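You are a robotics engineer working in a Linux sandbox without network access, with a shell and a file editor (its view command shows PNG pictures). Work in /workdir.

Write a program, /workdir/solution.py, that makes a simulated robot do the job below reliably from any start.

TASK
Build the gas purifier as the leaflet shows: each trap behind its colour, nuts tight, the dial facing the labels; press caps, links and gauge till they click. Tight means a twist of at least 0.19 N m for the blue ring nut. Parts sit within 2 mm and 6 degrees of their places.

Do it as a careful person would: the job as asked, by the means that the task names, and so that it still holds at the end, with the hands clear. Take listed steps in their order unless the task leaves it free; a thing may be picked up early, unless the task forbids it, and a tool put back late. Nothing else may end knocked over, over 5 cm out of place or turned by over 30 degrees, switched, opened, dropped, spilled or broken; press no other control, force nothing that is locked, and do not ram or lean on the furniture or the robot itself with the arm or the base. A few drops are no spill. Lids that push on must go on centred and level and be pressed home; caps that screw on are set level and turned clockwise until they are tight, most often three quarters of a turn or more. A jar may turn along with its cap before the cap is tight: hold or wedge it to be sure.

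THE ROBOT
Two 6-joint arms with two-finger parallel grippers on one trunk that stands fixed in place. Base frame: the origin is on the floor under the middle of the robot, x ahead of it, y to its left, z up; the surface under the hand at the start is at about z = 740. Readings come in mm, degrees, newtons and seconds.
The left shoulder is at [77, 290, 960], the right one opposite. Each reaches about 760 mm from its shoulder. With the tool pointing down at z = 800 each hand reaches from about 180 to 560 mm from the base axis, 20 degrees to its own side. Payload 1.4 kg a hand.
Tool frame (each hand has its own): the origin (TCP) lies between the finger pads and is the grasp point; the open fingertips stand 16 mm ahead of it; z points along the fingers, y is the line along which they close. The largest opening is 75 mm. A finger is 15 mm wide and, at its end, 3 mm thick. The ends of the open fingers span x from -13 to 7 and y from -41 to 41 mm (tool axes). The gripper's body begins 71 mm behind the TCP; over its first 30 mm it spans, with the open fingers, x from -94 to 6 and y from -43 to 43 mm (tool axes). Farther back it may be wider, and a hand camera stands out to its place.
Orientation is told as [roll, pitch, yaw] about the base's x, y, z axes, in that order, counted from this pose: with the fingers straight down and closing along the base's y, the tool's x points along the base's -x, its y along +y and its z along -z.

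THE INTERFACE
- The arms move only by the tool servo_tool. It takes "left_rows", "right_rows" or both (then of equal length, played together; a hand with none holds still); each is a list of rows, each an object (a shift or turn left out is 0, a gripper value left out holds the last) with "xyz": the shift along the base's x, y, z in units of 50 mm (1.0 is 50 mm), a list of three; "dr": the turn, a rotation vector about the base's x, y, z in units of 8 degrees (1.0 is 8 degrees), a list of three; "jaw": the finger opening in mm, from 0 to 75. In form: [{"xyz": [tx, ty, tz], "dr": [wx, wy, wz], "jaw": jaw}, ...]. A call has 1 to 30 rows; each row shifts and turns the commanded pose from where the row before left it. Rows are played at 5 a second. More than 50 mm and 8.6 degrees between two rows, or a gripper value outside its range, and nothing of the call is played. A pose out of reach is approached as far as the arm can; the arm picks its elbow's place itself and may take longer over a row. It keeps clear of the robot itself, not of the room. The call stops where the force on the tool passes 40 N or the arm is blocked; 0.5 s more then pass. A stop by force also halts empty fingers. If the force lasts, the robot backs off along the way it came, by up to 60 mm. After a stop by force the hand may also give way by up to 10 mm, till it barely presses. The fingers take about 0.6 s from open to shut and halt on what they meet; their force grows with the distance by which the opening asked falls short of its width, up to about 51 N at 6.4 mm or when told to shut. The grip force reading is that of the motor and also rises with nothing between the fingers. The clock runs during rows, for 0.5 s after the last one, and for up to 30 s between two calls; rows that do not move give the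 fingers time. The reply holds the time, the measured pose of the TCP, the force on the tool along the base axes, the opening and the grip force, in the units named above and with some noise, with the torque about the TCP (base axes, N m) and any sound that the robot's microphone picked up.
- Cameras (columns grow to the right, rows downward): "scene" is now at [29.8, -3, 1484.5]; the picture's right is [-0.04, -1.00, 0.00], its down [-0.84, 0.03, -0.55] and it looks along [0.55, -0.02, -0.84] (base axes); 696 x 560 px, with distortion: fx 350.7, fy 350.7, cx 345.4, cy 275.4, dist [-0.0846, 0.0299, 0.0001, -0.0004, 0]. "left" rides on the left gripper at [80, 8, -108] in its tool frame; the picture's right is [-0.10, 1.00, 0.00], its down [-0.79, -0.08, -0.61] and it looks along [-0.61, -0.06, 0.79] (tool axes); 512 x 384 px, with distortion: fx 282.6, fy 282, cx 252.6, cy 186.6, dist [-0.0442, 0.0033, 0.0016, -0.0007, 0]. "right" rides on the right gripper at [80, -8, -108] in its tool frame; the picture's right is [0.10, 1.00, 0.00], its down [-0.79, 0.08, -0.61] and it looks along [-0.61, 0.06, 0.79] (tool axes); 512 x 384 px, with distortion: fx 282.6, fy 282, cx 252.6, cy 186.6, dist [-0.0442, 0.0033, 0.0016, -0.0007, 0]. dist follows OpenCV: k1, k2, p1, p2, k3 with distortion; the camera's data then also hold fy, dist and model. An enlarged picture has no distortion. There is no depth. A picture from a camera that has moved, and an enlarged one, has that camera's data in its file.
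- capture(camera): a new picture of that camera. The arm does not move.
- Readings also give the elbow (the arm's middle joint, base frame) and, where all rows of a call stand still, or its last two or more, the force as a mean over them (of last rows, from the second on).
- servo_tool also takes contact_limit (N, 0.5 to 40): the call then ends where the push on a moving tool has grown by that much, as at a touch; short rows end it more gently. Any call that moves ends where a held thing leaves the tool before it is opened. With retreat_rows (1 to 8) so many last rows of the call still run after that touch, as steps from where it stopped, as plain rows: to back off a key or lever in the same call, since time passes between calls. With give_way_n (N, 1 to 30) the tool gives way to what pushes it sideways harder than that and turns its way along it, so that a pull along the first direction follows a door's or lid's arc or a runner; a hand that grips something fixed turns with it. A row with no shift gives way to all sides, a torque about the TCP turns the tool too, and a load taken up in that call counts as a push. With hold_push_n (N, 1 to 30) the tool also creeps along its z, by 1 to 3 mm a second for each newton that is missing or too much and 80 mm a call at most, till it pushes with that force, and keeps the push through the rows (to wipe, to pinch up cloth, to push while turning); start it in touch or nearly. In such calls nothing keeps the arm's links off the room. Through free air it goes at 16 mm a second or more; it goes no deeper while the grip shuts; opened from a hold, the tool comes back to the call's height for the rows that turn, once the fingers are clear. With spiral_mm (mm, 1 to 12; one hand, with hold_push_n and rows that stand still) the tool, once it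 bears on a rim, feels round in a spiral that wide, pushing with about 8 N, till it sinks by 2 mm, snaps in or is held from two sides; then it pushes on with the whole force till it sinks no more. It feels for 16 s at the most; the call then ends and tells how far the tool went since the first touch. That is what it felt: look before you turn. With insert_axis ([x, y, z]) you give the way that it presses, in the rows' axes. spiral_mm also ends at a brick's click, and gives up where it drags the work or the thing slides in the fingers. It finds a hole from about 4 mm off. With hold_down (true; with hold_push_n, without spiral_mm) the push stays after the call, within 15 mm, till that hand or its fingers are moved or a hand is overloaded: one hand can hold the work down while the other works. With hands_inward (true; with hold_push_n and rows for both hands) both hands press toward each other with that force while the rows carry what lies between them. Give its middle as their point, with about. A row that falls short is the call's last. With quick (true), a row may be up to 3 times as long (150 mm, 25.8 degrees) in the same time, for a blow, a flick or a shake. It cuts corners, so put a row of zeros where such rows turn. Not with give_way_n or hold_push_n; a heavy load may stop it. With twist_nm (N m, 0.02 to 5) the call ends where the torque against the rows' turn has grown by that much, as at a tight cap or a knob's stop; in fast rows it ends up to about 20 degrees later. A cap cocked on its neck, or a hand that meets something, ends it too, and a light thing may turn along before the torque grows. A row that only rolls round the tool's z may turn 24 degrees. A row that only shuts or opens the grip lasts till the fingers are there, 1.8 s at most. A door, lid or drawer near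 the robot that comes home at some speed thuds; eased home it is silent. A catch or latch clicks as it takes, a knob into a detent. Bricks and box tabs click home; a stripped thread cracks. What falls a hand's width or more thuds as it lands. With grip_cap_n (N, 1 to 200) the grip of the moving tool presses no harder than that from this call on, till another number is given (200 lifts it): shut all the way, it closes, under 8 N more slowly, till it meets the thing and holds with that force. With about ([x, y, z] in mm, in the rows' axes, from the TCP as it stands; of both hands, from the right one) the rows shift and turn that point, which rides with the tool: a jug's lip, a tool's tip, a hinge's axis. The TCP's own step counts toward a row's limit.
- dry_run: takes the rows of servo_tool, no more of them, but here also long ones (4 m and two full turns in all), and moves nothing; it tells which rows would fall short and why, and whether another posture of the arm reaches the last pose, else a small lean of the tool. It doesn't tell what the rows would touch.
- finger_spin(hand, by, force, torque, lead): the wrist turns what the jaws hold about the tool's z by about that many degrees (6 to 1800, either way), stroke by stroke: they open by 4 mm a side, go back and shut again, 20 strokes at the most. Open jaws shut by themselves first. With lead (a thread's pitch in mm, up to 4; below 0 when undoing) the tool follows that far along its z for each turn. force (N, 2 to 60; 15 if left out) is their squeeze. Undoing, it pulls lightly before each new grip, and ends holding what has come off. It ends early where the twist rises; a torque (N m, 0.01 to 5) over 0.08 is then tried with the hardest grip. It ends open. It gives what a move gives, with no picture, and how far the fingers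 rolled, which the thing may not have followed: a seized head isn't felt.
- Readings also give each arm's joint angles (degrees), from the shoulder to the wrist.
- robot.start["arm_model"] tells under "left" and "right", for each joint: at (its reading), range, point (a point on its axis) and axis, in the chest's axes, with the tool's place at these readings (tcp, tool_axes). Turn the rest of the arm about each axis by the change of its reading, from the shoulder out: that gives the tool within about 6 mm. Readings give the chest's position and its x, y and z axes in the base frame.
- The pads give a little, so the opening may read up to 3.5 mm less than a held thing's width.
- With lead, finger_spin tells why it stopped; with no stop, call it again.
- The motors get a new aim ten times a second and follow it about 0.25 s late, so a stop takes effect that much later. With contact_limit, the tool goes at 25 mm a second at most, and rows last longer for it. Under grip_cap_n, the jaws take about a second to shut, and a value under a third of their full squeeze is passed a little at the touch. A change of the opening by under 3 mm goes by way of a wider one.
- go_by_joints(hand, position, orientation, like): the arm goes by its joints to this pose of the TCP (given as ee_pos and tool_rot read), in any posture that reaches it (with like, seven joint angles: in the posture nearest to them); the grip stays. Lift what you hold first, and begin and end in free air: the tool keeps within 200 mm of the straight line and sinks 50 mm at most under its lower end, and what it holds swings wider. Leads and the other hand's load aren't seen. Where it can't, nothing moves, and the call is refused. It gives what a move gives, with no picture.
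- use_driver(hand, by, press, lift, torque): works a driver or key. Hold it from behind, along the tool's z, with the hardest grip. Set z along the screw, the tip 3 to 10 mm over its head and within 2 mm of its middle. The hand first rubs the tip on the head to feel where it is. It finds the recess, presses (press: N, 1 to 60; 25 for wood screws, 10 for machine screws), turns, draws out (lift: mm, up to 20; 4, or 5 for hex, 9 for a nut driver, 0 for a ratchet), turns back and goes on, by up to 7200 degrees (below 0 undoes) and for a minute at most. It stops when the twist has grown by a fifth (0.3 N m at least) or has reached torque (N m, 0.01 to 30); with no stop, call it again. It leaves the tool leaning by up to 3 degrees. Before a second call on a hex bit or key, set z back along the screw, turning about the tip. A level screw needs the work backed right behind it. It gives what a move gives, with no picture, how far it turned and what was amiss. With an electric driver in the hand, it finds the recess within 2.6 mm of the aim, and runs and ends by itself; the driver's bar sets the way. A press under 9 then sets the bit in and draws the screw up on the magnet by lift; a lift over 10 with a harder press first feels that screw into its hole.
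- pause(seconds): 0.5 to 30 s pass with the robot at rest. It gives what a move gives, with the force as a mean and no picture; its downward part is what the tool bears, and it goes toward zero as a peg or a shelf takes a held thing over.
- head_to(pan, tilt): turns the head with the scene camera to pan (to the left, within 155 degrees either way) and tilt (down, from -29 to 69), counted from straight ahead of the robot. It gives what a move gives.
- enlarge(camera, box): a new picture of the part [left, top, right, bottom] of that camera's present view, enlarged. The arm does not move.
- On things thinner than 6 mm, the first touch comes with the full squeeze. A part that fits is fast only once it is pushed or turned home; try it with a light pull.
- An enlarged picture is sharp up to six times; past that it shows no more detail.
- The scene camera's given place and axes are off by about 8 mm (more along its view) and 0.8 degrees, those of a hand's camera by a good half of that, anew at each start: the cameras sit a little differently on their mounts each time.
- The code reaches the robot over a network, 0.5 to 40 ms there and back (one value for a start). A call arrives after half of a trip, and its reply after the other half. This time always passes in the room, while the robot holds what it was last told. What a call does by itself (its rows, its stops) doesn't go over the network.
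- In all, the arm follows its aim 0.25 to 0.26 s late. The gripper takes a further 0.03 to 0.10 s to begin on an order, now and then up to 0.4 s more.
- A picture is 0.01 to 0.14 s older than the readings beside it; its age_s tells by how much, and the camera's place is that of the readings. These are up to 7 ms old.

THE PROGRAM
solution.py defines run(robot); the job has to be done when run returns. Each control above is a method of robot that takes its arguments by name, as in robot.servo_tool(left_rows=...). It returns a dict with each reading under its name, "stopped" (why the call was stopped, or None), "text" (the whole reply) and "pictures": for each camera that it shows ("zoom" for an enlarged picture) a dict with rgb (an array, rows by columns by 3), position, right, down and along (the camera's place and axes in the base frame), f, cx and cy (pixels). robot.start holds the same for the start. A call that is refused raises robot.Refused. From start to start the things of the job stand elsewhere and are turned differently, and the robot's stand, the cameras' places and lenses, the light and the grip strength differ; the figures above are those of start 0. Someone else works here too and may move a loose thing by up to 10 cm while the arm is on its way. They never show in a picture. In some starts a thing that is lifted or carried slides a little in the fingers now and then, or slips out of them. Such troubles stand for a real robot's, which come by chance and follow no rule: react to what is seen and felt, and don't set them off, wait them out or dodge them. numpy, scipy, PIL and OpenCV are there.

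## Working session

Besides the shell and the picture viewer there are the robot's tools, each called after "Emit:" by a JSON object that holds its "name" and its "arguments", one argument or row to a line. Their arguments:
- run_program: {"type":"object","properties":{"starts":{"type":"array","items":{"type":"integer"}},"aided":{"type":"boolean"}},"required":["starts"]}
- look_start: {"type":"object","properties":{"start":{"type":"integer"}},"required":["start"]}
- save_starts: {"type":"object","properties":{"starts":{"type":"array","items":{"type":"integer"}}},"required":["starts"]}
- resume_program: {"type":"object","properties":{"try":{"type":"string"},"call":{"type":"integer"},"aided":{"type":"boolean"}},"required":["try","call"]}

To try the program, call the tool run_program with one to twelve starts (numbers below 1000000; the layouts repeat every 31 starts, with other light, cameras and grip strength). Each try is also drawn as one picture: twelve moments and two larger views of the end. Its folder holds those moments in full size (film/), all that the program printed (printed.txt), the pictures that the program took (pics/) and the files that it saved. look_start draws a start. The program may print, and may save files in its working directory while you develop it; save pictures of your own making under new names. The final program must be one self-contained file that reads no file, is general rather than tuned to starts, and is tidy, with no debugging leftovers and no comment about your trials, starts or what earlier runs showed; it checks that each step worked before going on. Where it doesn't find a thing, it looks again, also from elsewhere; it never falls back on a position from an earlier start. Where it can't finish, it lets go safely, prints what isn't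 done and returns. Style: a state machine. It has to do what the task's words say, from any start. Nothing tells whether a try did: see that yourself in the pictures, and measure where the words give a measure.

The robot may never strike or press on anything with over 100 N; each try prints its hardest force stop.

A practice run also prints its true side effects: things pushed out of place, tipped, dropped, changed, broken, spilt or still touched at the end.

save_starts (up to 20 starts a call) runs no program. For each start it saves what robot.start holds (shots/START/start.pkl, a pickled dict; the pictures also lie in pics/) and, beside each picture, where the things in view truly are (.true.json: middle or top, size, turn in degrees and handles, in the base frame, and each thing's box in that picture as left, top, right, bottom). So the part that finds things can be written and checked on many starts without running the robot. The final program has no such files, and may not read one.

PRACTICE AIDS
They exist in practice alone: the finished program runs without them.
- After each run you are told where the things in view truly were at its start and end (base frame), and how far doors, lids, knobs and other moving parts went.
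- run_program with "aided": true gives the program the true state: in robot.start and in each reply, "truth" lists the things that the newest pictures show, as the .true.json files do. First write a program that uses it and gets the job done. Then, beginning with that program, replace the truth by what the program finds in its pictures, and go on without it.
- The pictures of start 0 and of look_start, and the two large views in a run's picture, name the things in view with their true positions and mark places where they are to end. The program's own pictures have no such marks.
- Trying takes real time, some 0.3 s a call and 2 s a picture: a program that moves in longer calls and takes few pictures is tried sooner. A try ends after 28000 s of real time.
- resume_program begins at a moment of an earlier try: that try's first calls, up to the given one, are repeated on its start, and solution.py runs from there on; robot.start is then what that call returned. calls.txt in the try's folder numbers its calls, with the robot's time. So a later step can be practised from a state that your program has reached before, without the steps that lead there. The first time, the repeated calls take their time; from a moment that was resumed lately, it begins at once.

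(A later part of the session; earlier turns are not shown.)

Emit:
{"name": "run_program", "arguments": {
  "starts": [187,188,189,196,201,202,206,207,209,210,212,215],
  "aided": true
}}

```text
start 187: the program ran to its end; ended at 2032 s after 1747 calls; force stops 0; side effects: none; picture: runs/045_start187/film.png
truly, at the start (base frame, mm): purifier plate middle [566.0, 91.0, 763.0], turned -89.0 degrees; seal disc middle [453.0, 481.0, 757.0], turned -90.0 degrees; orange moisture trap middle [533.0, 347.0, 793.0], turned -67.0 degrees; clear guard sleeve middle [354.0, 384.0, 785.0], turned -178.0 degrees; seal disc middle [453.0, 405.0, 757.0], turned -90.0 degrees; green oxygen trap middle [559.0, 560.0, 785.0], turned 175.0 degrees; clear guard sleeve middle [613.0, 405.0, 793.0], turned -90.0 degrees; seal disc middle [453.0, 329.0, 757.0], turned -90.0 degrees; black hydrocarbon trap middle [530.0, 423.0, 793.0], turned -60.0 degrees; clear guard sleeve middle [613.0, 329.0, 793.0], turned -90.0 degrees; blue ring nut middle [457.0, -129.0, 757.0], turned -90.0 degrees; sleeve cap middle [559.0, -283.0, 755.0], turned -67.0 degrees; blue ring nut middle [457.0, -205.0, 757.0], turned -90.0 degrees; sleeve cap middle [439.0, -45.0, 747.0], turned 168.0 degrees; blue ring nut middle [457.0, -281.0, 757.0], turned -90.0 degrees; sleeve cap middle [593.0, -392.0, 747.0], turned 51.0 degrees
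truly, at the end (base frame, mm): purifier plate middle [516.0, 94.0, 763.0], turned -91.0 degrees; seal disc middle [542.0, 93.0, 770.0], turned -126.0 degrees; orange moisture trap middle [543.0, 177.0, 818.0], turned -88.0 degrees; clear guard sleeve middle [540.0, 9.0, 823.0], turned 116.0 degrees; seal disc middle [544.0, 177.0, 770.0], turned -147.0 degrees; green oxygen trap middle [541.0, 93.0, 818.0], turned 124.0 degrees; clear guard sleeve middle [542.0, 92.0, 823.0], turned -117.0 degrees; seal disc middle [541.0, 9.0, 770.0], turned -120.0 degrees; black hydrocarbon trap middle [540.0, 9.0, 818.0], turned -78.0 degrees; clear guard sleeve middle [543.0, 177.0, 823.0], turned -106.0 degrees; blue ring nut middle [540.0, 9.0, 776.0], turned -111.0 degrees; sleeve cap middle [540.0, 9.0, 866.0], turned -36.0 degrees; blue ring nut middle [542.0, 93.0, 776.0], turned -35.0 degrees; sleeve cap middle [542.0, 92.0, 866.0], turned -167.0 degrees; blue ring nut middle [543.0, 177.0, 776.0], turned -50.0 degrees; sleeve cap middle [543.0, 177.0, 866.0], turned 129.0 degrees
The purifier is built.

start 188: the program ran to its end; ended at 4156 s after 2603 calls; force stops 0; side effects: gas gauge on the floor; picture: runs/045_start188/film.png
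truly, at the start (base frame, mm): purifier plate middle [451.0, 69.0, 763.0], turned -177.0 degrees; seal disc middle [403.0, 431.0, 757.0], turned -90.0 degrees; orange moisture trap middle [483.0, 279.0, 793.0], turned -90.0 degrees; clear guard sleeve middle [279.0, 359.0, 759.0], turned -96.0 degrees; seal disc middle [403.0, 355.0, 757.0], turned -90.0 degrees; green oxygen trap middle [483.0, 431.0, 793.0], turned -90.0 degrees; clear guard sleeve middle [563.0, 355.0, 793.0], turned -90.0 degrees; seal disc middle [403.0, 279.0, 757.0], turned -90.0 degrees; black hydrocarbon trap middle [478.0, 341.0, 793.0], turned 151.0 degrees; clear guard sleeve middle [306.0, 203.0, 785.0], turned 150.0 degrees; blue ring nut middle [409.0, -152.0, 757.0], turned -50.0 degrees; sleeve cap middle [512.0, -96.0, 747.0], turned -59.0 degrees; blue ring nut middle [407.0, -255.0, 757.0], turned -90.0 degrees; sleeve cap middle [670.0, -298.0, 747.0], turned -60.0 degrees; blue ring nut middle [407.0, -331.0, 757.0], turned -90.0 degrees; sleeve cap middle [571.0, -385.0, 751.0], turned -101.0 degrees
truly, at the end (base frame, mm): purifier plate middle [449.0, 114.0, 763.0], turned -177.0 degrees; seal disc middle [451.0, 88.0, 770.0], turned 96.0 degrees; orange moisture trap middle [534.0, 92.0, 818.0], turned -127.0 degrees; clear guard sleeve middle [366.0, 84.0, 823.0], turned 33.0 degrees; seal disc middle [535.0, 92.0, 770.0], turned -144.0 degrees; green oxygen trap middle [451.0, 88.0, 818.0], turned -136.0 degrees; clear guard sleeve middle [451.0, 88.0, 823.0], turned -128.0 degrees; seal disc middle [367.0, 84.0, 770.0], turned -45.0 degrees; black hydrocarbon trap middle [366.0, 84.0, 818.0], turned 106.0 degrees; clear guard sleeve middle [534.0, 92.0, 823.0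], turned -57.0 degrees; blue ring nut middle [535.0, 92.0, 776.0], turned -28.0 degrees; sleeve cap middle [534.0, 92.0, 866.0], turned -101.0 degrees; blue ring nut middle [451.0, 88.0, 776.0], turned -87.0 degrees; sleeve cap middle [366.0, 84.0, 866.0], turned -15.0 degrees; blue ring nut middle [367.0, 84.0, 776.0], turned -41.0 degrees; sleeve cap middle [451.0, 88.0, 866.0], turned 14.0 degrees

start 189: the program ran to its end; ended at 2013 s after 1690 calls; force stops 0; side effects: none; picture: runs/045_start189/film.png
truly, at the start (base frame, mm): purifier plate middle [553.0, 71.0, 763.0], turned 3.0 degrees; seal disc middle [453.0, 481.0, 757.0], turned -90.0 degrees; orange moisture trap middle [533.0, 329.0, 793.0], turned -90.0 degrees; clear guard sleeve middle [525.0, 255.0, 785.0], turned -173.0 degrees; seal disc middle [453.0, 405.0, 757.0], turned -90.0 degrees; green oxygen trap middle [533.0, 481.0, 793.0], turned -90.0 degrees; clear guard sleeve middle [362.0, 373.0, 785.0], turned -158.0 degrees; seal disc middle [453.0, 329.0, 757.0], turned -90.0 degrees; black hydrocarbon trap middle [529.0, 387.0, 793.0], turned 127.0 degrees; clear guard sleeve middle [465.0, 261.0, 785.0], turned -88.0 degrees; blue ring nut middle [457.0, -129.0, 757.0], turned -90.0 degrees; sleeve cap middle [343.0, 71.0, 747.0], turned 105.0 degrees; blue ring nut middle [457.0, -205.0, 757.0], turned -90.0 degrees; sleeve cap middle [701.0, -294.0, 747.0], turned -36.0 degrees; blue ring nut middle [457.0, -281.0, 757.0], turned -90.0 degrees; sleeve cap middle [533.0, -58.0, 747.0], turned -45.0 degrees
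truly, at the end (base frame, mm): purifier plate middle [504.0, 100.0, 763.0], turned 6.0 degrees; seal disc middle [585.0, 135.0, 770.0], turned -118.0 degrees; orange moisture trap middle [417.0, 117.0, 818.0], turned -74.0 degrees; clear guard sleeve middle [417.0, 117.0, 823.0], turned 173.0 degrees; seal disc middle [501.0, 126.0, 770.0], turned 145.0 degrees; green oxygen trap middle [501.0, 125.0, 818.0], turned -53.0 degrees; clear guard sleeve middle [501.0, 126.0, 823.0], turned 170.0 degrees; black hydrocarbon trap middle [584.0, 135.0, 818.0], turned 53.0 degrees; clear guard sleeve middle [584.0, 135.0, 823.0], turned -77.0 degrees; blue ring nut middle [585.0, 135.0, 776.0], turned -54.0 degrees; sleeve cap middle [584.0, 135.0, 866.0], turned 122.0 degrees; blue ring nut middle [418.0, 117.0, 776.0], turned -53.0 degrees; sleeve cap middle [417.0, 117.0, 866.0], turned 1.0 degrees; blue ring nut middle [501.0, 126.0, 776.0], turned 16.0 degrees; sleeve cap middle [501.0, 126.0, 866.0], turned -29.0 degrees; copper link middle [549.0, 75.0, 783.0], turned 6.0 degrees
The purifier is built.

start 196: the program ran to its end; ended at 1751 s after 1574 calls; force stops 0; side effects: none; picture: runs/045_start196/film.png
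truly, at the start (base frame, mm): purifier plate middle [490.0, -59.0, 763.0], turned 90.0 degrees; seal disc middle [403.0, 331.0, 757.0], turned -90.0 degrees; orange moisture trap middle [483.0, 179.0, 793.0], turned -90.0 degrees; clear guard sleeve middle [341.0, 412.0, 785.0], turned 12.0 degrees; seal disc middle [403.0, 255.0, 757.0], turned -90.0 degrees; green oxygen trap middle [484.0, 409.0, 785.0], turned -118.0 degrees; clear guard sleeve middle [563.0, 255.0, 793.0], turned -90.0 degrees; seal disc middle [403.0, 179.0, 757.0], turned -90.0 degrees; black hydrocarbon trap middle [483.0, 255.0, 793.0], turned -90.0 degrees; clear guard sleeve middle [621.0, -27.0, 785.0], turned -157.0 degrees; blue ring nut middle [387.0, -281.0, 757.0], turned -99.0 degrees; sleeve cap middle [355.0, 22.0, 747.0], turned -79.0 degrees; blue ring nut middle [407.0, -355.0, 757.0], turned -90.0 degrees; sleeve cap middle [318.0, -108.0, 747.0], turned 141.0 degrees; blue ring nut middle [407.0, -431.0, 757.0], turned -90.0 degrees; sleeve cap middle [605.0, -196.0, 747.0], turned 140.0 degrees
truly, at the end (base frame, mm): purifier plate middle [469.0, -39.0, 763.0], turned 88.0 degrees; seal disc middle [446.0, 46.0, 770.0], turned -122.0 degrees; orange moisture trap middle [439.0, -122.0, 818.0], turned -132.0 degrees; clear guard sleeve middle [443.0, -38.0, 823.0], turned -49.0 degrees; seal disc middle [440.0, -122.0, 770.0], turned -130.0 degrees; green oxygen trap middle [442.0, -38.0, 818.0], turned -179.0 degrees; clear guard sleeve middle [446.0, 46.0, 823.0], turned -123.0 degrees; seal disc middle [443.0, -38.0, 770.0], turned 67.0 degrees; black hydrocarbon trap middle [446.0, 46.0, 818.0], turned -82.0 degrees; clear guard sleeve middle [439.0, -122.0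, 823.0], turned 142.0 degrees; blue ring nut middle [446.0, 46.0, 776.0], turned -21.0 degrees; sleeve cap middle [446.0, 46.0, 866.0], turned -62.0 degrees; blue ring nut middle [443.0, -38.0, 776.0], turned 18.0 degrees; sleeve cap middle [443.0, -38.0, 866.0], turned 138.0 degrees; blue ring nut middle [440.0, -122.0, 776.0], turned -93.0 degrees; sleeve cap middle [439.0, -122.0, 866.0], turned 148.0 degrees
The purifier is built.

start 201: the program ran to its end; ended at 1810 s after 1671 calls; force stops 0; side effects: none; picture: runs/045_start201/film.png
truly, at the start (base frame, mm): purifier plate middle [460.0, 0.0, 763.0], turned -90.0 degrees; seal disc middle [353.0, 381.0, 757.0], turned -90.0 degrees; orange moisture trap middle [360.0, 143.0, 756.0], turned -5.0 degrees; clear guard sleeve middle [255.0, 359.0, 785.0], turned -117.0 degrees; seal disc middle [353.0, 305.0, 757.0], turned -90.0 degrees; green oxygen trap middle [433.0, 381.0, 793.0], turned -90.0 degrees; clear guard sleeve middle [228.0, 228.0, 759.0], turned -100.0 degrees; seal disc middle [353.0, 229.0, 757.0], turned -90.0 degrees; black hydrocarbon trap middle [433.0, 305.0, 793.0], turned -90.0 degrees; clear guard sleeve middle [320.0, 52.0, 785.0], turned 111.0 degrees; blue ring nut middle [333.0, -198.0, 757.0], turned 97.0 degrees; sleeve cap middle [452.0, -303.0, 755.0], turned -74.0 degrees; blue ring nut middle [335.0, -299.0, 757.0], turned -91.0 degrees; sleeve cap middle [543.0, -281.0, 751.0], turned -47.0 degrees; blue ring nut middle [333.0, -375.0, 757.0], turned -91.0 degrees; sleeve cap middle [301.0, -459.0, 747.0], turned 10.0 degrees
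truly, at the end (base frame, mm): purifier plate middle [456.0, 0.0, 763.0], turned -90.0 degrees; seal disc middle [481.0, -84.0, 770.0], turned 128.0 degrees; orange moisture trap middle [482.0, 84.0, 818.0], turned -146.0 degrees; clear guard sleeve middle [481.0, -1.0, 823.0], turned -75.0 degrees; seal disc middle [481.0, 0.0, 770.0], turned -146.0 degrees; green oxygen trap middle [481.0, 0.0, 818.0], turned -139.0 degrees; clear guard sleeve middle [481.0, -84.0, 823.0], turned -106.0 degrees; seal disc middle [482.0, 84.0, 770.0], turned -60.0 degrees; black hydrocarbon trap middle [481.0, -84.0, 818.0], turned -129.0 degrees; clear guard sleeve middle [482.0, 84.0, 823.0], turned 131.0 degrees; blue ring nut middle [482.0, 84.0, 776.0], turned 126.0 degrees; sleeve cap middle [482.0, 84.0, 866.0], turned -4.0 degrees; blue ring nut middle [482.0, 0.0, 776.0], turned -94.0 degrees; sleeve cap middle [481.0, -84.0, 866.0], turned -34.0 degrees; blue ring nut middle [482.0, -84.0, 776.0], turned -5.0 degrees; sleeve cap middle [481.0, -1.0, 866.0], turned 100.0 degrees
The purifier is built.

start 202: the program ran to its end; ended at 1792 s after 1615 calls; force stops 0; side effects: none; picture: runs/045_start202/film.png
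truly, at the start (base frame, mm): purifier plate middle [544.0, 30.0, 763.0], turned -87.0 degrees; seal disc middle [453.0, 431.0, 757.0], turned -90.0 degrees; orange moisture trap middle [511.0, 184.0, 772.0], turned 172.0 degrees; clear guard sleeve middle [359.0, 405.0, 785.0], turned 25.0 degrees; seal disc middle [453.0, 355.0, 757.0], turned -90.0 degrees; green oxygen trap middle [533.0, 431.0, 793.0], turned -90.0 degrees; clear guard sleeve middle [351.0, 226.0, 785.0], turned -33.0 degrees; seal disc middle [453.0, 279.0, 757.0], turned -90.0 degrees; black hydrocarbon trap middle [533.0, 355.0, 793.0], turned -90.0 degrees; clear guard sleeve middle [376.0, 151.0, 785.0], turned -129.0 degrees; blue ring nut middle [457.0, -179.0, 757.0], turned -90.0 degrees; sleeve cap middle [407.0, 78.0, 747.0], turned -24.0 degrees; blue ring nut middle [457.0, -255.0, 757.0], turned -90.0 degrees; sleeve cap middle [676.0, -367.0, 747.0], turned -56.0 degrees; blue ring nut middle [457.0, -331.0, 757.0], turned -90.0 degrees; sleeve cap middle [576.0, -417.0, 747.0], turned -65.0 degrees
truly, at the end (base frame, mm): purifier plate middle [550.0, 54.0, 763.0], turned -88.0 degrees; seal disc middle [574.0, 138.0, 770.0], turned -98.0 degrees; orange moisture trap middle [573.0, 138.0, 818.0], turned -135.0 degrees; clear guard sleeve middle [576.0, 55.0, 823.0], turned -17.0 degrees; seal disc middle [576.0, 55.0, 770.0], turned -135.0 degrees; green oxygen trap middle [576.0, 55.0, 818.0], turned -130.0 degrees; clear guard sleeve middle [573.0, 139.0, 823.0], turned -37.0 degrees; seal disc middle [578.0, -29.0, 770.0], turned -144.0 degrees; black hydrocarbon trap middle [578.0, -29.0, 818.0], turned -138.0 degrees; clear guard sleeve middle [577.0, -29.0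, 823.0], turned -157.0 degrees; blue ring nut middle [578.0, -29.0, 776.0], turned -117.0 degrees; sleeve cap middle [576.0, 55.0, 866.0], turned -20.0 degrees; blue ring nut middle [576.0, 55.0, 776.0], turned -89.0 degrees; sleeve cap middle [573.0, 139.0, 866.0], turned 14.0 degrees; blue ring nut middle [573.0, 139.0, 776.0], turned -18.0 degrees; sleeve cap middle [577.0, -29.0, 866.0], turned -33.0 degrees
The purifier is built.

start 206: the program ran to its end; ended at 1995 s after 1874 calls; force stops 0; side effects: none; picture: runs/045_start206/film.png
truly, at the start (base frame, mm): purifier plate middle [524.0, -59.0, 763.0], turned -88.0 degrees; seal disc middle [403.0, 331.0, 757.0], turned -90.0 degrees; orange moisture trap middle [483.0, 160.0, 793.0], turned -21.0 degrees; clear guard sleeve middle [299.0, 294.0, 785.0], turned -31.0 degrees; seal disc middle [403.0, 255.0, 757.0], turned -90.0 degrees; green oxygen trap middle [483.0, 331.0, 793.0], turned -90.0 degrees; clear guard sleeve middle [311.0, 71.0, 785.0], turned 156.0 degrees; seal disc middle [403.0, 179.0, 757.0], turned -90.0 degrees; black hydrocarbon trap middle [483.0, 255.0, 793.0], turned -90.0 degrees; clear guard sleeve middle [402.0, -67.0, 785.0], turned -50.0 degrees; blue ring nut middle [407.0, -279.0, 757.0], turned -90.0 degrees; sleeve cap middle [446.0, -529.0, 747.0], turned -49.0 degrees; blue ring nut middle [407.0, -355.0, 757.0], turned -90.0 degrees; sleeve cap middle [483.0, -457.0, 755.0], turned -79.0 degrees; blue ring nut middle [407.0, -431.0, 757.0], turned -90.0 degrees; sleeve cap middle [570.0, -276.0, 757.0], turned 13.0 degrees
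truly, at the end (base frame, mm): purifier plate middle [523.0, -58.0, 763.0], turned -88.0 degrees; seal disc middle [546.0, 27.0, 770.0], turned -102.0 degrees; orange moisture trap middle [546.0, 27.0, 818.0], turned -29.0 degrees; clear guard sleeve middle [546.0, 28.0, 823.0], turned 6.0 degrees; seal disc middle [549.0, -57.0, 770.0], turned -43.0 degrees; green oxygen trap middle [549.0, -57.0, 818.0], turned -158.0 degrees; clear guard sleeve middle [548.0, -57.0, 823.0], turned 127.0 degrees; seal disc middle [551.0, -141.0, 770.0], turned -33.0 degrees; black hydrocarbon trap middle [552.0, -141.0, 818.0], turned -157.0 degrees; clear guard sleeve middle [551.0, -141.0, 823.0], turned -66.0 degrees; blue ring nut middle [552.0, -141.0, 776.0], turned -128.0 degrees; sleeve cap middle [548.0, -57.0, 866.0], turned -7.0 degrees; blue ring nut middle [549.0, -57.0, 776.0], turned 13.0 degrees; sleeve cap middle [551.0, -141.0, 866.0], turned -37.0 degrees; blue ring nut middle [546.0, 27.0, 776.0], turned -88.0 degrees; sleeve cap middle [546.0, 28.0, 866.0], turned -24.0 degrees
The purifier is built.

start 207: the program ran to its end; ended at 2279 s after 2040 calls; force stops 0; side effects: gas gauge is still touched; picture: runs/045_start207/film.png
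truly, at the start (base frame, mm): purifier plate middle [501.0, 31.0, 763.0], turned 95.0 degrees; seal disc middle [403.0, 431.0, 757.0], turned -90.0 degrees; orange moisture trap middle [473.0, 183.0, 770.0], turned 48.0 degrees; clear guard sleeve middle [309.0, 447.0, 785.0], turned -71.0 degrees; seal disc middle [403.0, 355.0, 757.0], turned -90.0 degrees; green oxygen trap middle [465.0, 491.0, 785.0], turned 43.0 degrees; clear guard sleeve middle [563.0, 355.0, 793.0], turned -90.0 degrees; seal disc middle [403.0, 279.0, 757.0], turned -90.0 degrees; black hydrocarbon trap middle [483.0, 355.0, 793.0], turned -90.0 degrees; clear guard sleeve middle [626.0, 128.0, 785.0], turned -76.0 degrees; blue ring nut middle [407.0, -179.0, 757.0], turned -90.0 degrees; sleeve cap middle [479.0, -245.0, 754.0], turned -178.0 degrees; blue ring nut middle [407.0, -255.0, 757.0], turned -90.0 degrees; sleeve cap middle [496.0, -406.0, 747.0], turned -79.0 degrees; blue ring nut middle [407.0, -331.0, 757.0], turned -90.0 degrees; copper link middle [562.0, -409.0, 760.0], turned 157.0 degrees
truly, at the end (base frame, mm): purifier plate middle [439.0, 33.0, 763.0], turned 97.0 degrees; seal disc middle [424.0, -53.0, 770.0], turned -152.0 degrees; orange moisture trap middle [424.0, -54.0, 818.0], turned -53.0 degrees; clear guard sleeve middle [413.0, 30.0, 823.0], turned -144.0 degrees; seal disc middle [403.0, 114.0, 770.0], turned 138.0 degrees; green oxygen trap middle [413.0, 30.0, 818.0], turned -72.0 degrees; clear guard sleeve middle [423.0, -54.0, 823.0], turned -142.0 degrees; seal disc middle [414.0, 30.0, 770.0], turned -122.0 degrees; black hydrocarbon trap middle [403.0, 113.0, 818.0], turned -132.0 degrees; clear guard sleeve middle [403.0, 113.0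, 823.0], turned -108.0 degrees; blue ring nut middle [424.0, -53.0, 776.0], turned -129.0 degrees; sleeve cap middle [423.0, -54.0, 866.0], turned -151.0 degrees; blue ring nut middle [413.0, 30.0, 776.0], turned -63.0 degrees; sleeve cap middle [413.0, 30.0, 866.0], turned -72.0 degrees; blue ring nut middle [403.0, 114.0, 776.0], turned -33.0 degrees; sleeve cap middle [403.0, 113.0, 866.0], turned -62.0 degrees

start 209: the program ran to its end; ended at 1836 s after 1678 calls; force stops 0; side effects: none; picture: runs/045_start209/film.png
truly, at the start (base frame, mm): purifier plate middle [560.0, -50.0, 763.0], turned -90.0 degrees; seal disc middle [453.0, 331.0, 757.0], turned -90.0 degrees; orange moisture trap middle [515.0, 178.0, 793.0], turned -74.0 degrees; clear guard sleeve middle [343.0, 338.0, 759.0], turned 95.0 degrees; seal disc middle [453.0, 255.0, 757.0], turned -90.0 degrees; green oxygen trap middle [513.0, 412.0, 785.0], turned 65.0 degrees; clear guard sleeve middle [688.0, 19.0, 785.0], turned 122.0 degrees; seal disc middle [453.0, 179.0, 757.0], turned -90.0 degrees; black hydrocarbon trap middle [533.0, 309.0, 793.0], turned 127.0 degrees; clear guard sleeve middle [415.0, 15.0, 785.0], turned 137.0 degrees; blue ring nut middle [457.0, -279.0, 757.0], turned -90.0 degrees; sleeve cap middle [487.0, -515.0, 747.0], turned -156.0 degrees; blue ring nut middle [457.0, -355.0, 757.0], turned -90.0 degrees; sleeve cap middle [665.0, -338.0, 751.0], turned 123.0 degrees; blue ring nut middle [457.0, -431.0, 757.0], turned -90.0 degrees; sleeve cap middle [425.0, -59.0, 747.0], turned -62.0 degrees
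truly, at the end (base frame, mm): purifier plate middle [556.0, -52.0, 763.0], turned -92.0 degrees; orange moisture trap middle [584.0, 31.0, 818.0], turned -95.0 degrees; clear guard sleeve middle [581.0, -53.0, 823.0], turned 169.0 degrees; seal disc middle [582.0, -53.0, 770.0], turned 119.0 degrees; green oxygen trap middle [581.0, -53.0, 818.0], turned 15.0 degrees; clear guard sleeve middle [584.0, 31.0, 823.0], turned 138.0 degrees; seal disc middle [579.0, -137.0, 770.0], turned -122.0 degrees; black hydrocarbon trap middle [579.0, -137.0, 818.0], turned 66.0 degrees; clear guard sleeve middle [578.0, -137.0, 823.0], turned 114.0 degrees; blue ring nut middle [579.0, -137.0, 776.0], turned -31.0 degrees; sleeve cap middle [581.0, -53.0, 866.0], turned -117.0 degrees; blue ring nut middle [582.0, -53.0, 776.0], turned -81.0 degrees; sleeve cap middle [578.0, -137.0, 866.0], turned 143.0 degrees; blue ring nut middle [585.0, 31.0, 776.0], turned 20.0 degrees; sleeve cap middle [584.0, 31.0, 866.0], turned -43.0 degrees; copper link middle [527.0, -9.0, 783.0], turned 88.0 degrees
The purifier is built.

start 210: the program ran to its end; ended at 2167 s after 1937 calls; force stops 0; side effects: none; picture: runs/045_start210/film.png
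truly, at the start (base frame, mm): purifier plate middle [540.0, 69.0, 763.0], turned -171.0 degrees; seal disc middle [503.0, 431.0, 757.0], turned -90.0 degrees; orange moisture trap middle [583.0, 279.0, 793.0], turned -90.0 degrees; clear guard sleeve middle [557.0, 207.0, 785.0], turned 6.0 degrees; seal disc middle [503.0, 355.0, 757.0], turned -90.0 degrees; green oxygen trap middle [583.0, 492.0, 785.0], turned 78.0 degrees; clear guard sleeve middle [413.0, 324.0, 785.0], turned -9.0 degrees; seal disc middle [503.0, 279.0, 757.0], turned -90.0 degrees; black hydrocarbon trap middle [572.0, 350.0, 793.0], turned 16.0 degrees; clear guard sleeve middle [494.0, 210.0, 785.0], turned 171.0 degrees; blue ring nut middle [507.0, -179.0, 757.0], turned -90.0 degrees; sleeve cap middle [625.0, -355.0, 754.0], turned -83.0 degrees; blue ring nut middle [507.0, -255.0, 757.0], turned -90.0 degrees; sleeve cap middle [569.0, -428.0, 747.0], turned 67.0 degrees; blue ring nut middle [507.0, -331.0, 757.0], turned -90.0 degrees; sleeve cap middle [436.0, -266.0, 751.0], turned -72.0 degrees
truly, at the end (base frame, mm): purifier plate middle [538.0, 73.0, 763.0], turned -154.0 degrees; seal disc middle [625.0, 86.0, 770.0], turned -128.0 degrees; orange moisture trap middle [625.0, 86.0, 818.0], turned -63.0 degrees; clear guard sleeve middle [625.0, 87.0, 823.0], turned -7.0 degrees; seal disc middle [550.0, 50.0, 770.0], turned -102.0 degrees; green oxygen trap middle [549.0, 50.0, 818.0], turned 33.0 degrees; clear guard sleeve middle [473.0, 13.0, 823.0], turned -44.0 degrees; black hydrocarbon trap middle [474.0, 13.0, 818.0], turned -27.0 degrees; clear guard sleeve middle [549.0, 49.0, 823.0], turned 151.0 degrees; blue ring nut middle [625.0, 87.0, 776.0],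 turned -114.0 degrees; sleeve cap middle [473.0, 13.0, 866.0], turned -47.0 degrees; blue ring nut middle [550.0, 50.0, 776.0], turned -53.0 degrees; sleeve cap middle [549.0, 49.0, 866.0], turned 114.0 degrees; blue ring nut middle [474.0, 13.0, 776.0], turned -54.0 degrees; sleeve cap middle [625.0, 87.0, 866.0], turned -18.0 degrees; copper link middle [563.0, 119.0, 783.0], turned -154.0 degrees
The purifier is built.

start 212: the program ran to its end; ended at 2229 s after 2028 calls; force stops 0; side effects: none; picture: runs/045_start212/film.png
truly, at the start (base frame, mm): purifier plate middle [570.0, 39.0, 763.0], turned -90.0 degrees; seal disc middle [453.0, 431.0, 757.0], turned -90.0 degrees; orange moisture trap middle [533.0, 279.0, 793.0], turned -90.0 degrees; clear guard sleeve middle [613.0, 431.0, 793.0], turned -90.0 degrees; seal disc middle [453.0, 355.0, 757.0], turned -90.0 degrees; green oxygen trap middle [545.0, 443.0, 793.0], turned 75.0 degrees; clear guard sleeve middle [340.0, 374.0, 759.0], turned 79.0 degrees; seal disc middle [453.0, 279.0, 757.0], turned -90.0 degrees; black hydrocarbon trap middle [533.0, 355.0, 793.0], turned -90.0 degrees; clear guard sleeve middle [613.0, 279.0, 793.0], turned -90.0 degrees; blue ring nut middle [457.0, -179.0, 757.0], turned -90.0 degrees; sleeve cap middle [492.0, -426.0, 747.0], turned -103.0 degrees; blue ring nut middle [457.0, -255.0, 757.0], turned -90.0 degrees; sleeve cap middle [374.0, -90.0, 747.0], turned 116.0 degrees; blue ring nut middle [457.0, -331.0, 757.0], turned -90.0 degrees; sleeve cap middle [580.0, -425.0, 747.0], turned 17.0 degrees
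truly, at the end (base frame, mm): purifier plate middle [408.0, 38.0, 763.0], turned -79.0 degrees; seal disc middle [449.0, -40.0, 770.0], turned -172.0 degrees; orange moisture trap middle [417.0, 125.0, 818.0], turned -123.0 degrees; clear guard sleeve middle [433.0, 43.0, 823.0], turned -139.0 degrees; seal disc middle [433.0, 43.0, 770.0], turned -143.0 degrees; green oxygen trap middle [433.0, 43.0, 818.0], turned 26.0 degrees; clear guard sleeve middle [417.0, 126.0, 823.0], turned -166.0 degrees; seal disc middle [417.0, 126.0, 770.0], turned -16.0 degrees; black hydrocarbon trap middle [449.0, -39.0, 818.0], turned -136.0 degrees; clear guard sleeve middle [448.0, -40.0, 823.0], turned -151.0 degrees; blue ring nut middle [449.0, -40.0, 776.0], turned 169.0 degrees; sleeve cap middle [417.0, 126.0, 866.0], turned -86.0 degrees; blue ring nut middle [433.0, 43.0, 776.0], turned -129.0 degrees; sleeve cap middle [433.0, 43.0, 866.0], turned 126.0 degrees; blue ring nut middle [417.0, 125.0, 776.0], turned -97.0 degrees; sleeve cap middle [448.0, -40.0, 866.0], turned 50.0 degrees

start 215: the program ran to its end; ended at 2509 s after 2110 calls; force stops 0; side effects: none; picture: runs/045_start215/film.png
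truly, at the start (base frame, mm): purifier plate middle [532.0, 133.0, 763.0], turned -16.0 degrees; seal disc middle [453.0, 481.0, 757.0], turned -90.0 degrees; orange moisture trap middle [540.0, 312.0, 793.0], turned 135.0 degrees; clear guard sleeve middle [363.0, 369.0, 785.0], turned 136.0 degrees; seal disc middle [453.0, 405.0, 757.0], turned -90.0 degrees; green oxygen trap middle [530.0, 504.0, 793.0], turned 10.0 degrees; clear guard sleeve middle [613.0, 405.0, 793.0], turned -90.0 degrees; seal disc middle [453.0, 329.0, 757.0], turned -90.0 degrees; black hydrocarbon trap middle [535.0, 434.0, 793.0], turned 110.0 degrees; clear guard sleeve middle [613.0, 329.0, 793.0], turned -90.0 degrees; blue ring nut middle [457.0, -129.0, 757.0], turned -90.0 degrees; sleeve cap middle [667.0, -214.0, 751.0], turned -27.0 degrees; blue ring nut middle [457.0, -205.0, 757.0], turned -90.0 degrees; sleeve cap middle [533.0, -360.0, 747.0], turned 99.0 degrees; blue ring nut middle [457.0, -281.0, 757.0], turned -90.0 degrees; sleeve cap middle [691.0, -301.0, 747.0], turned 171.0 degrees
truly, at the end (base frame, mm): purifier plate middle [492.0, 136.0, 763.0], turned 3.0 degrees; seal disc middle [407.0, 158.0, 770.0], turned 121.0 degrees; orange moisture trap middle [406.0, 158.0, 818.0], turned 178.0 degrees; clear guard sleeve middle [491.0, 162.0, 823.0], turned 109.0 degrees; seal disc middle [490.0, 161.0, 770.0], turned 163.0 degrees; green oxygen trap middle [491.0, 162.0, 818.0], turned -128.0 degrees; clear guard sleeve middle [406.0, 158.0, 823.0], turned -126.0 degrees; seal disc middle [575.0, 165.0, 770.0], turned -167.0 degrees; black hydrocarbon trap middle [574.0, 166.0, 818.0], turned 73.0 degrees; clear guard sleeve middle [574.0, 166.0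, 823.0], turned -107.0 degrees; blue ring nut middle [575.0, 166.0, 776.0], turned -57.0 degrees; sleeve cap middle [406.0, 158.0, 866.0], turned 47.0 degrees; blue ring nut middle [491.0, 162.0, 776.0], turned -58.0 degrees; sleeve cap middle [574.0, 166.0, 866.0], turned 163.0 degrees; blue ring nut middle [407.0, 158.0, 776.0], turned -48.0 degrees; sleeve cap middle [491.0, 162.0, 866.0], turned -116.0 degrees
The purifier is built.
```

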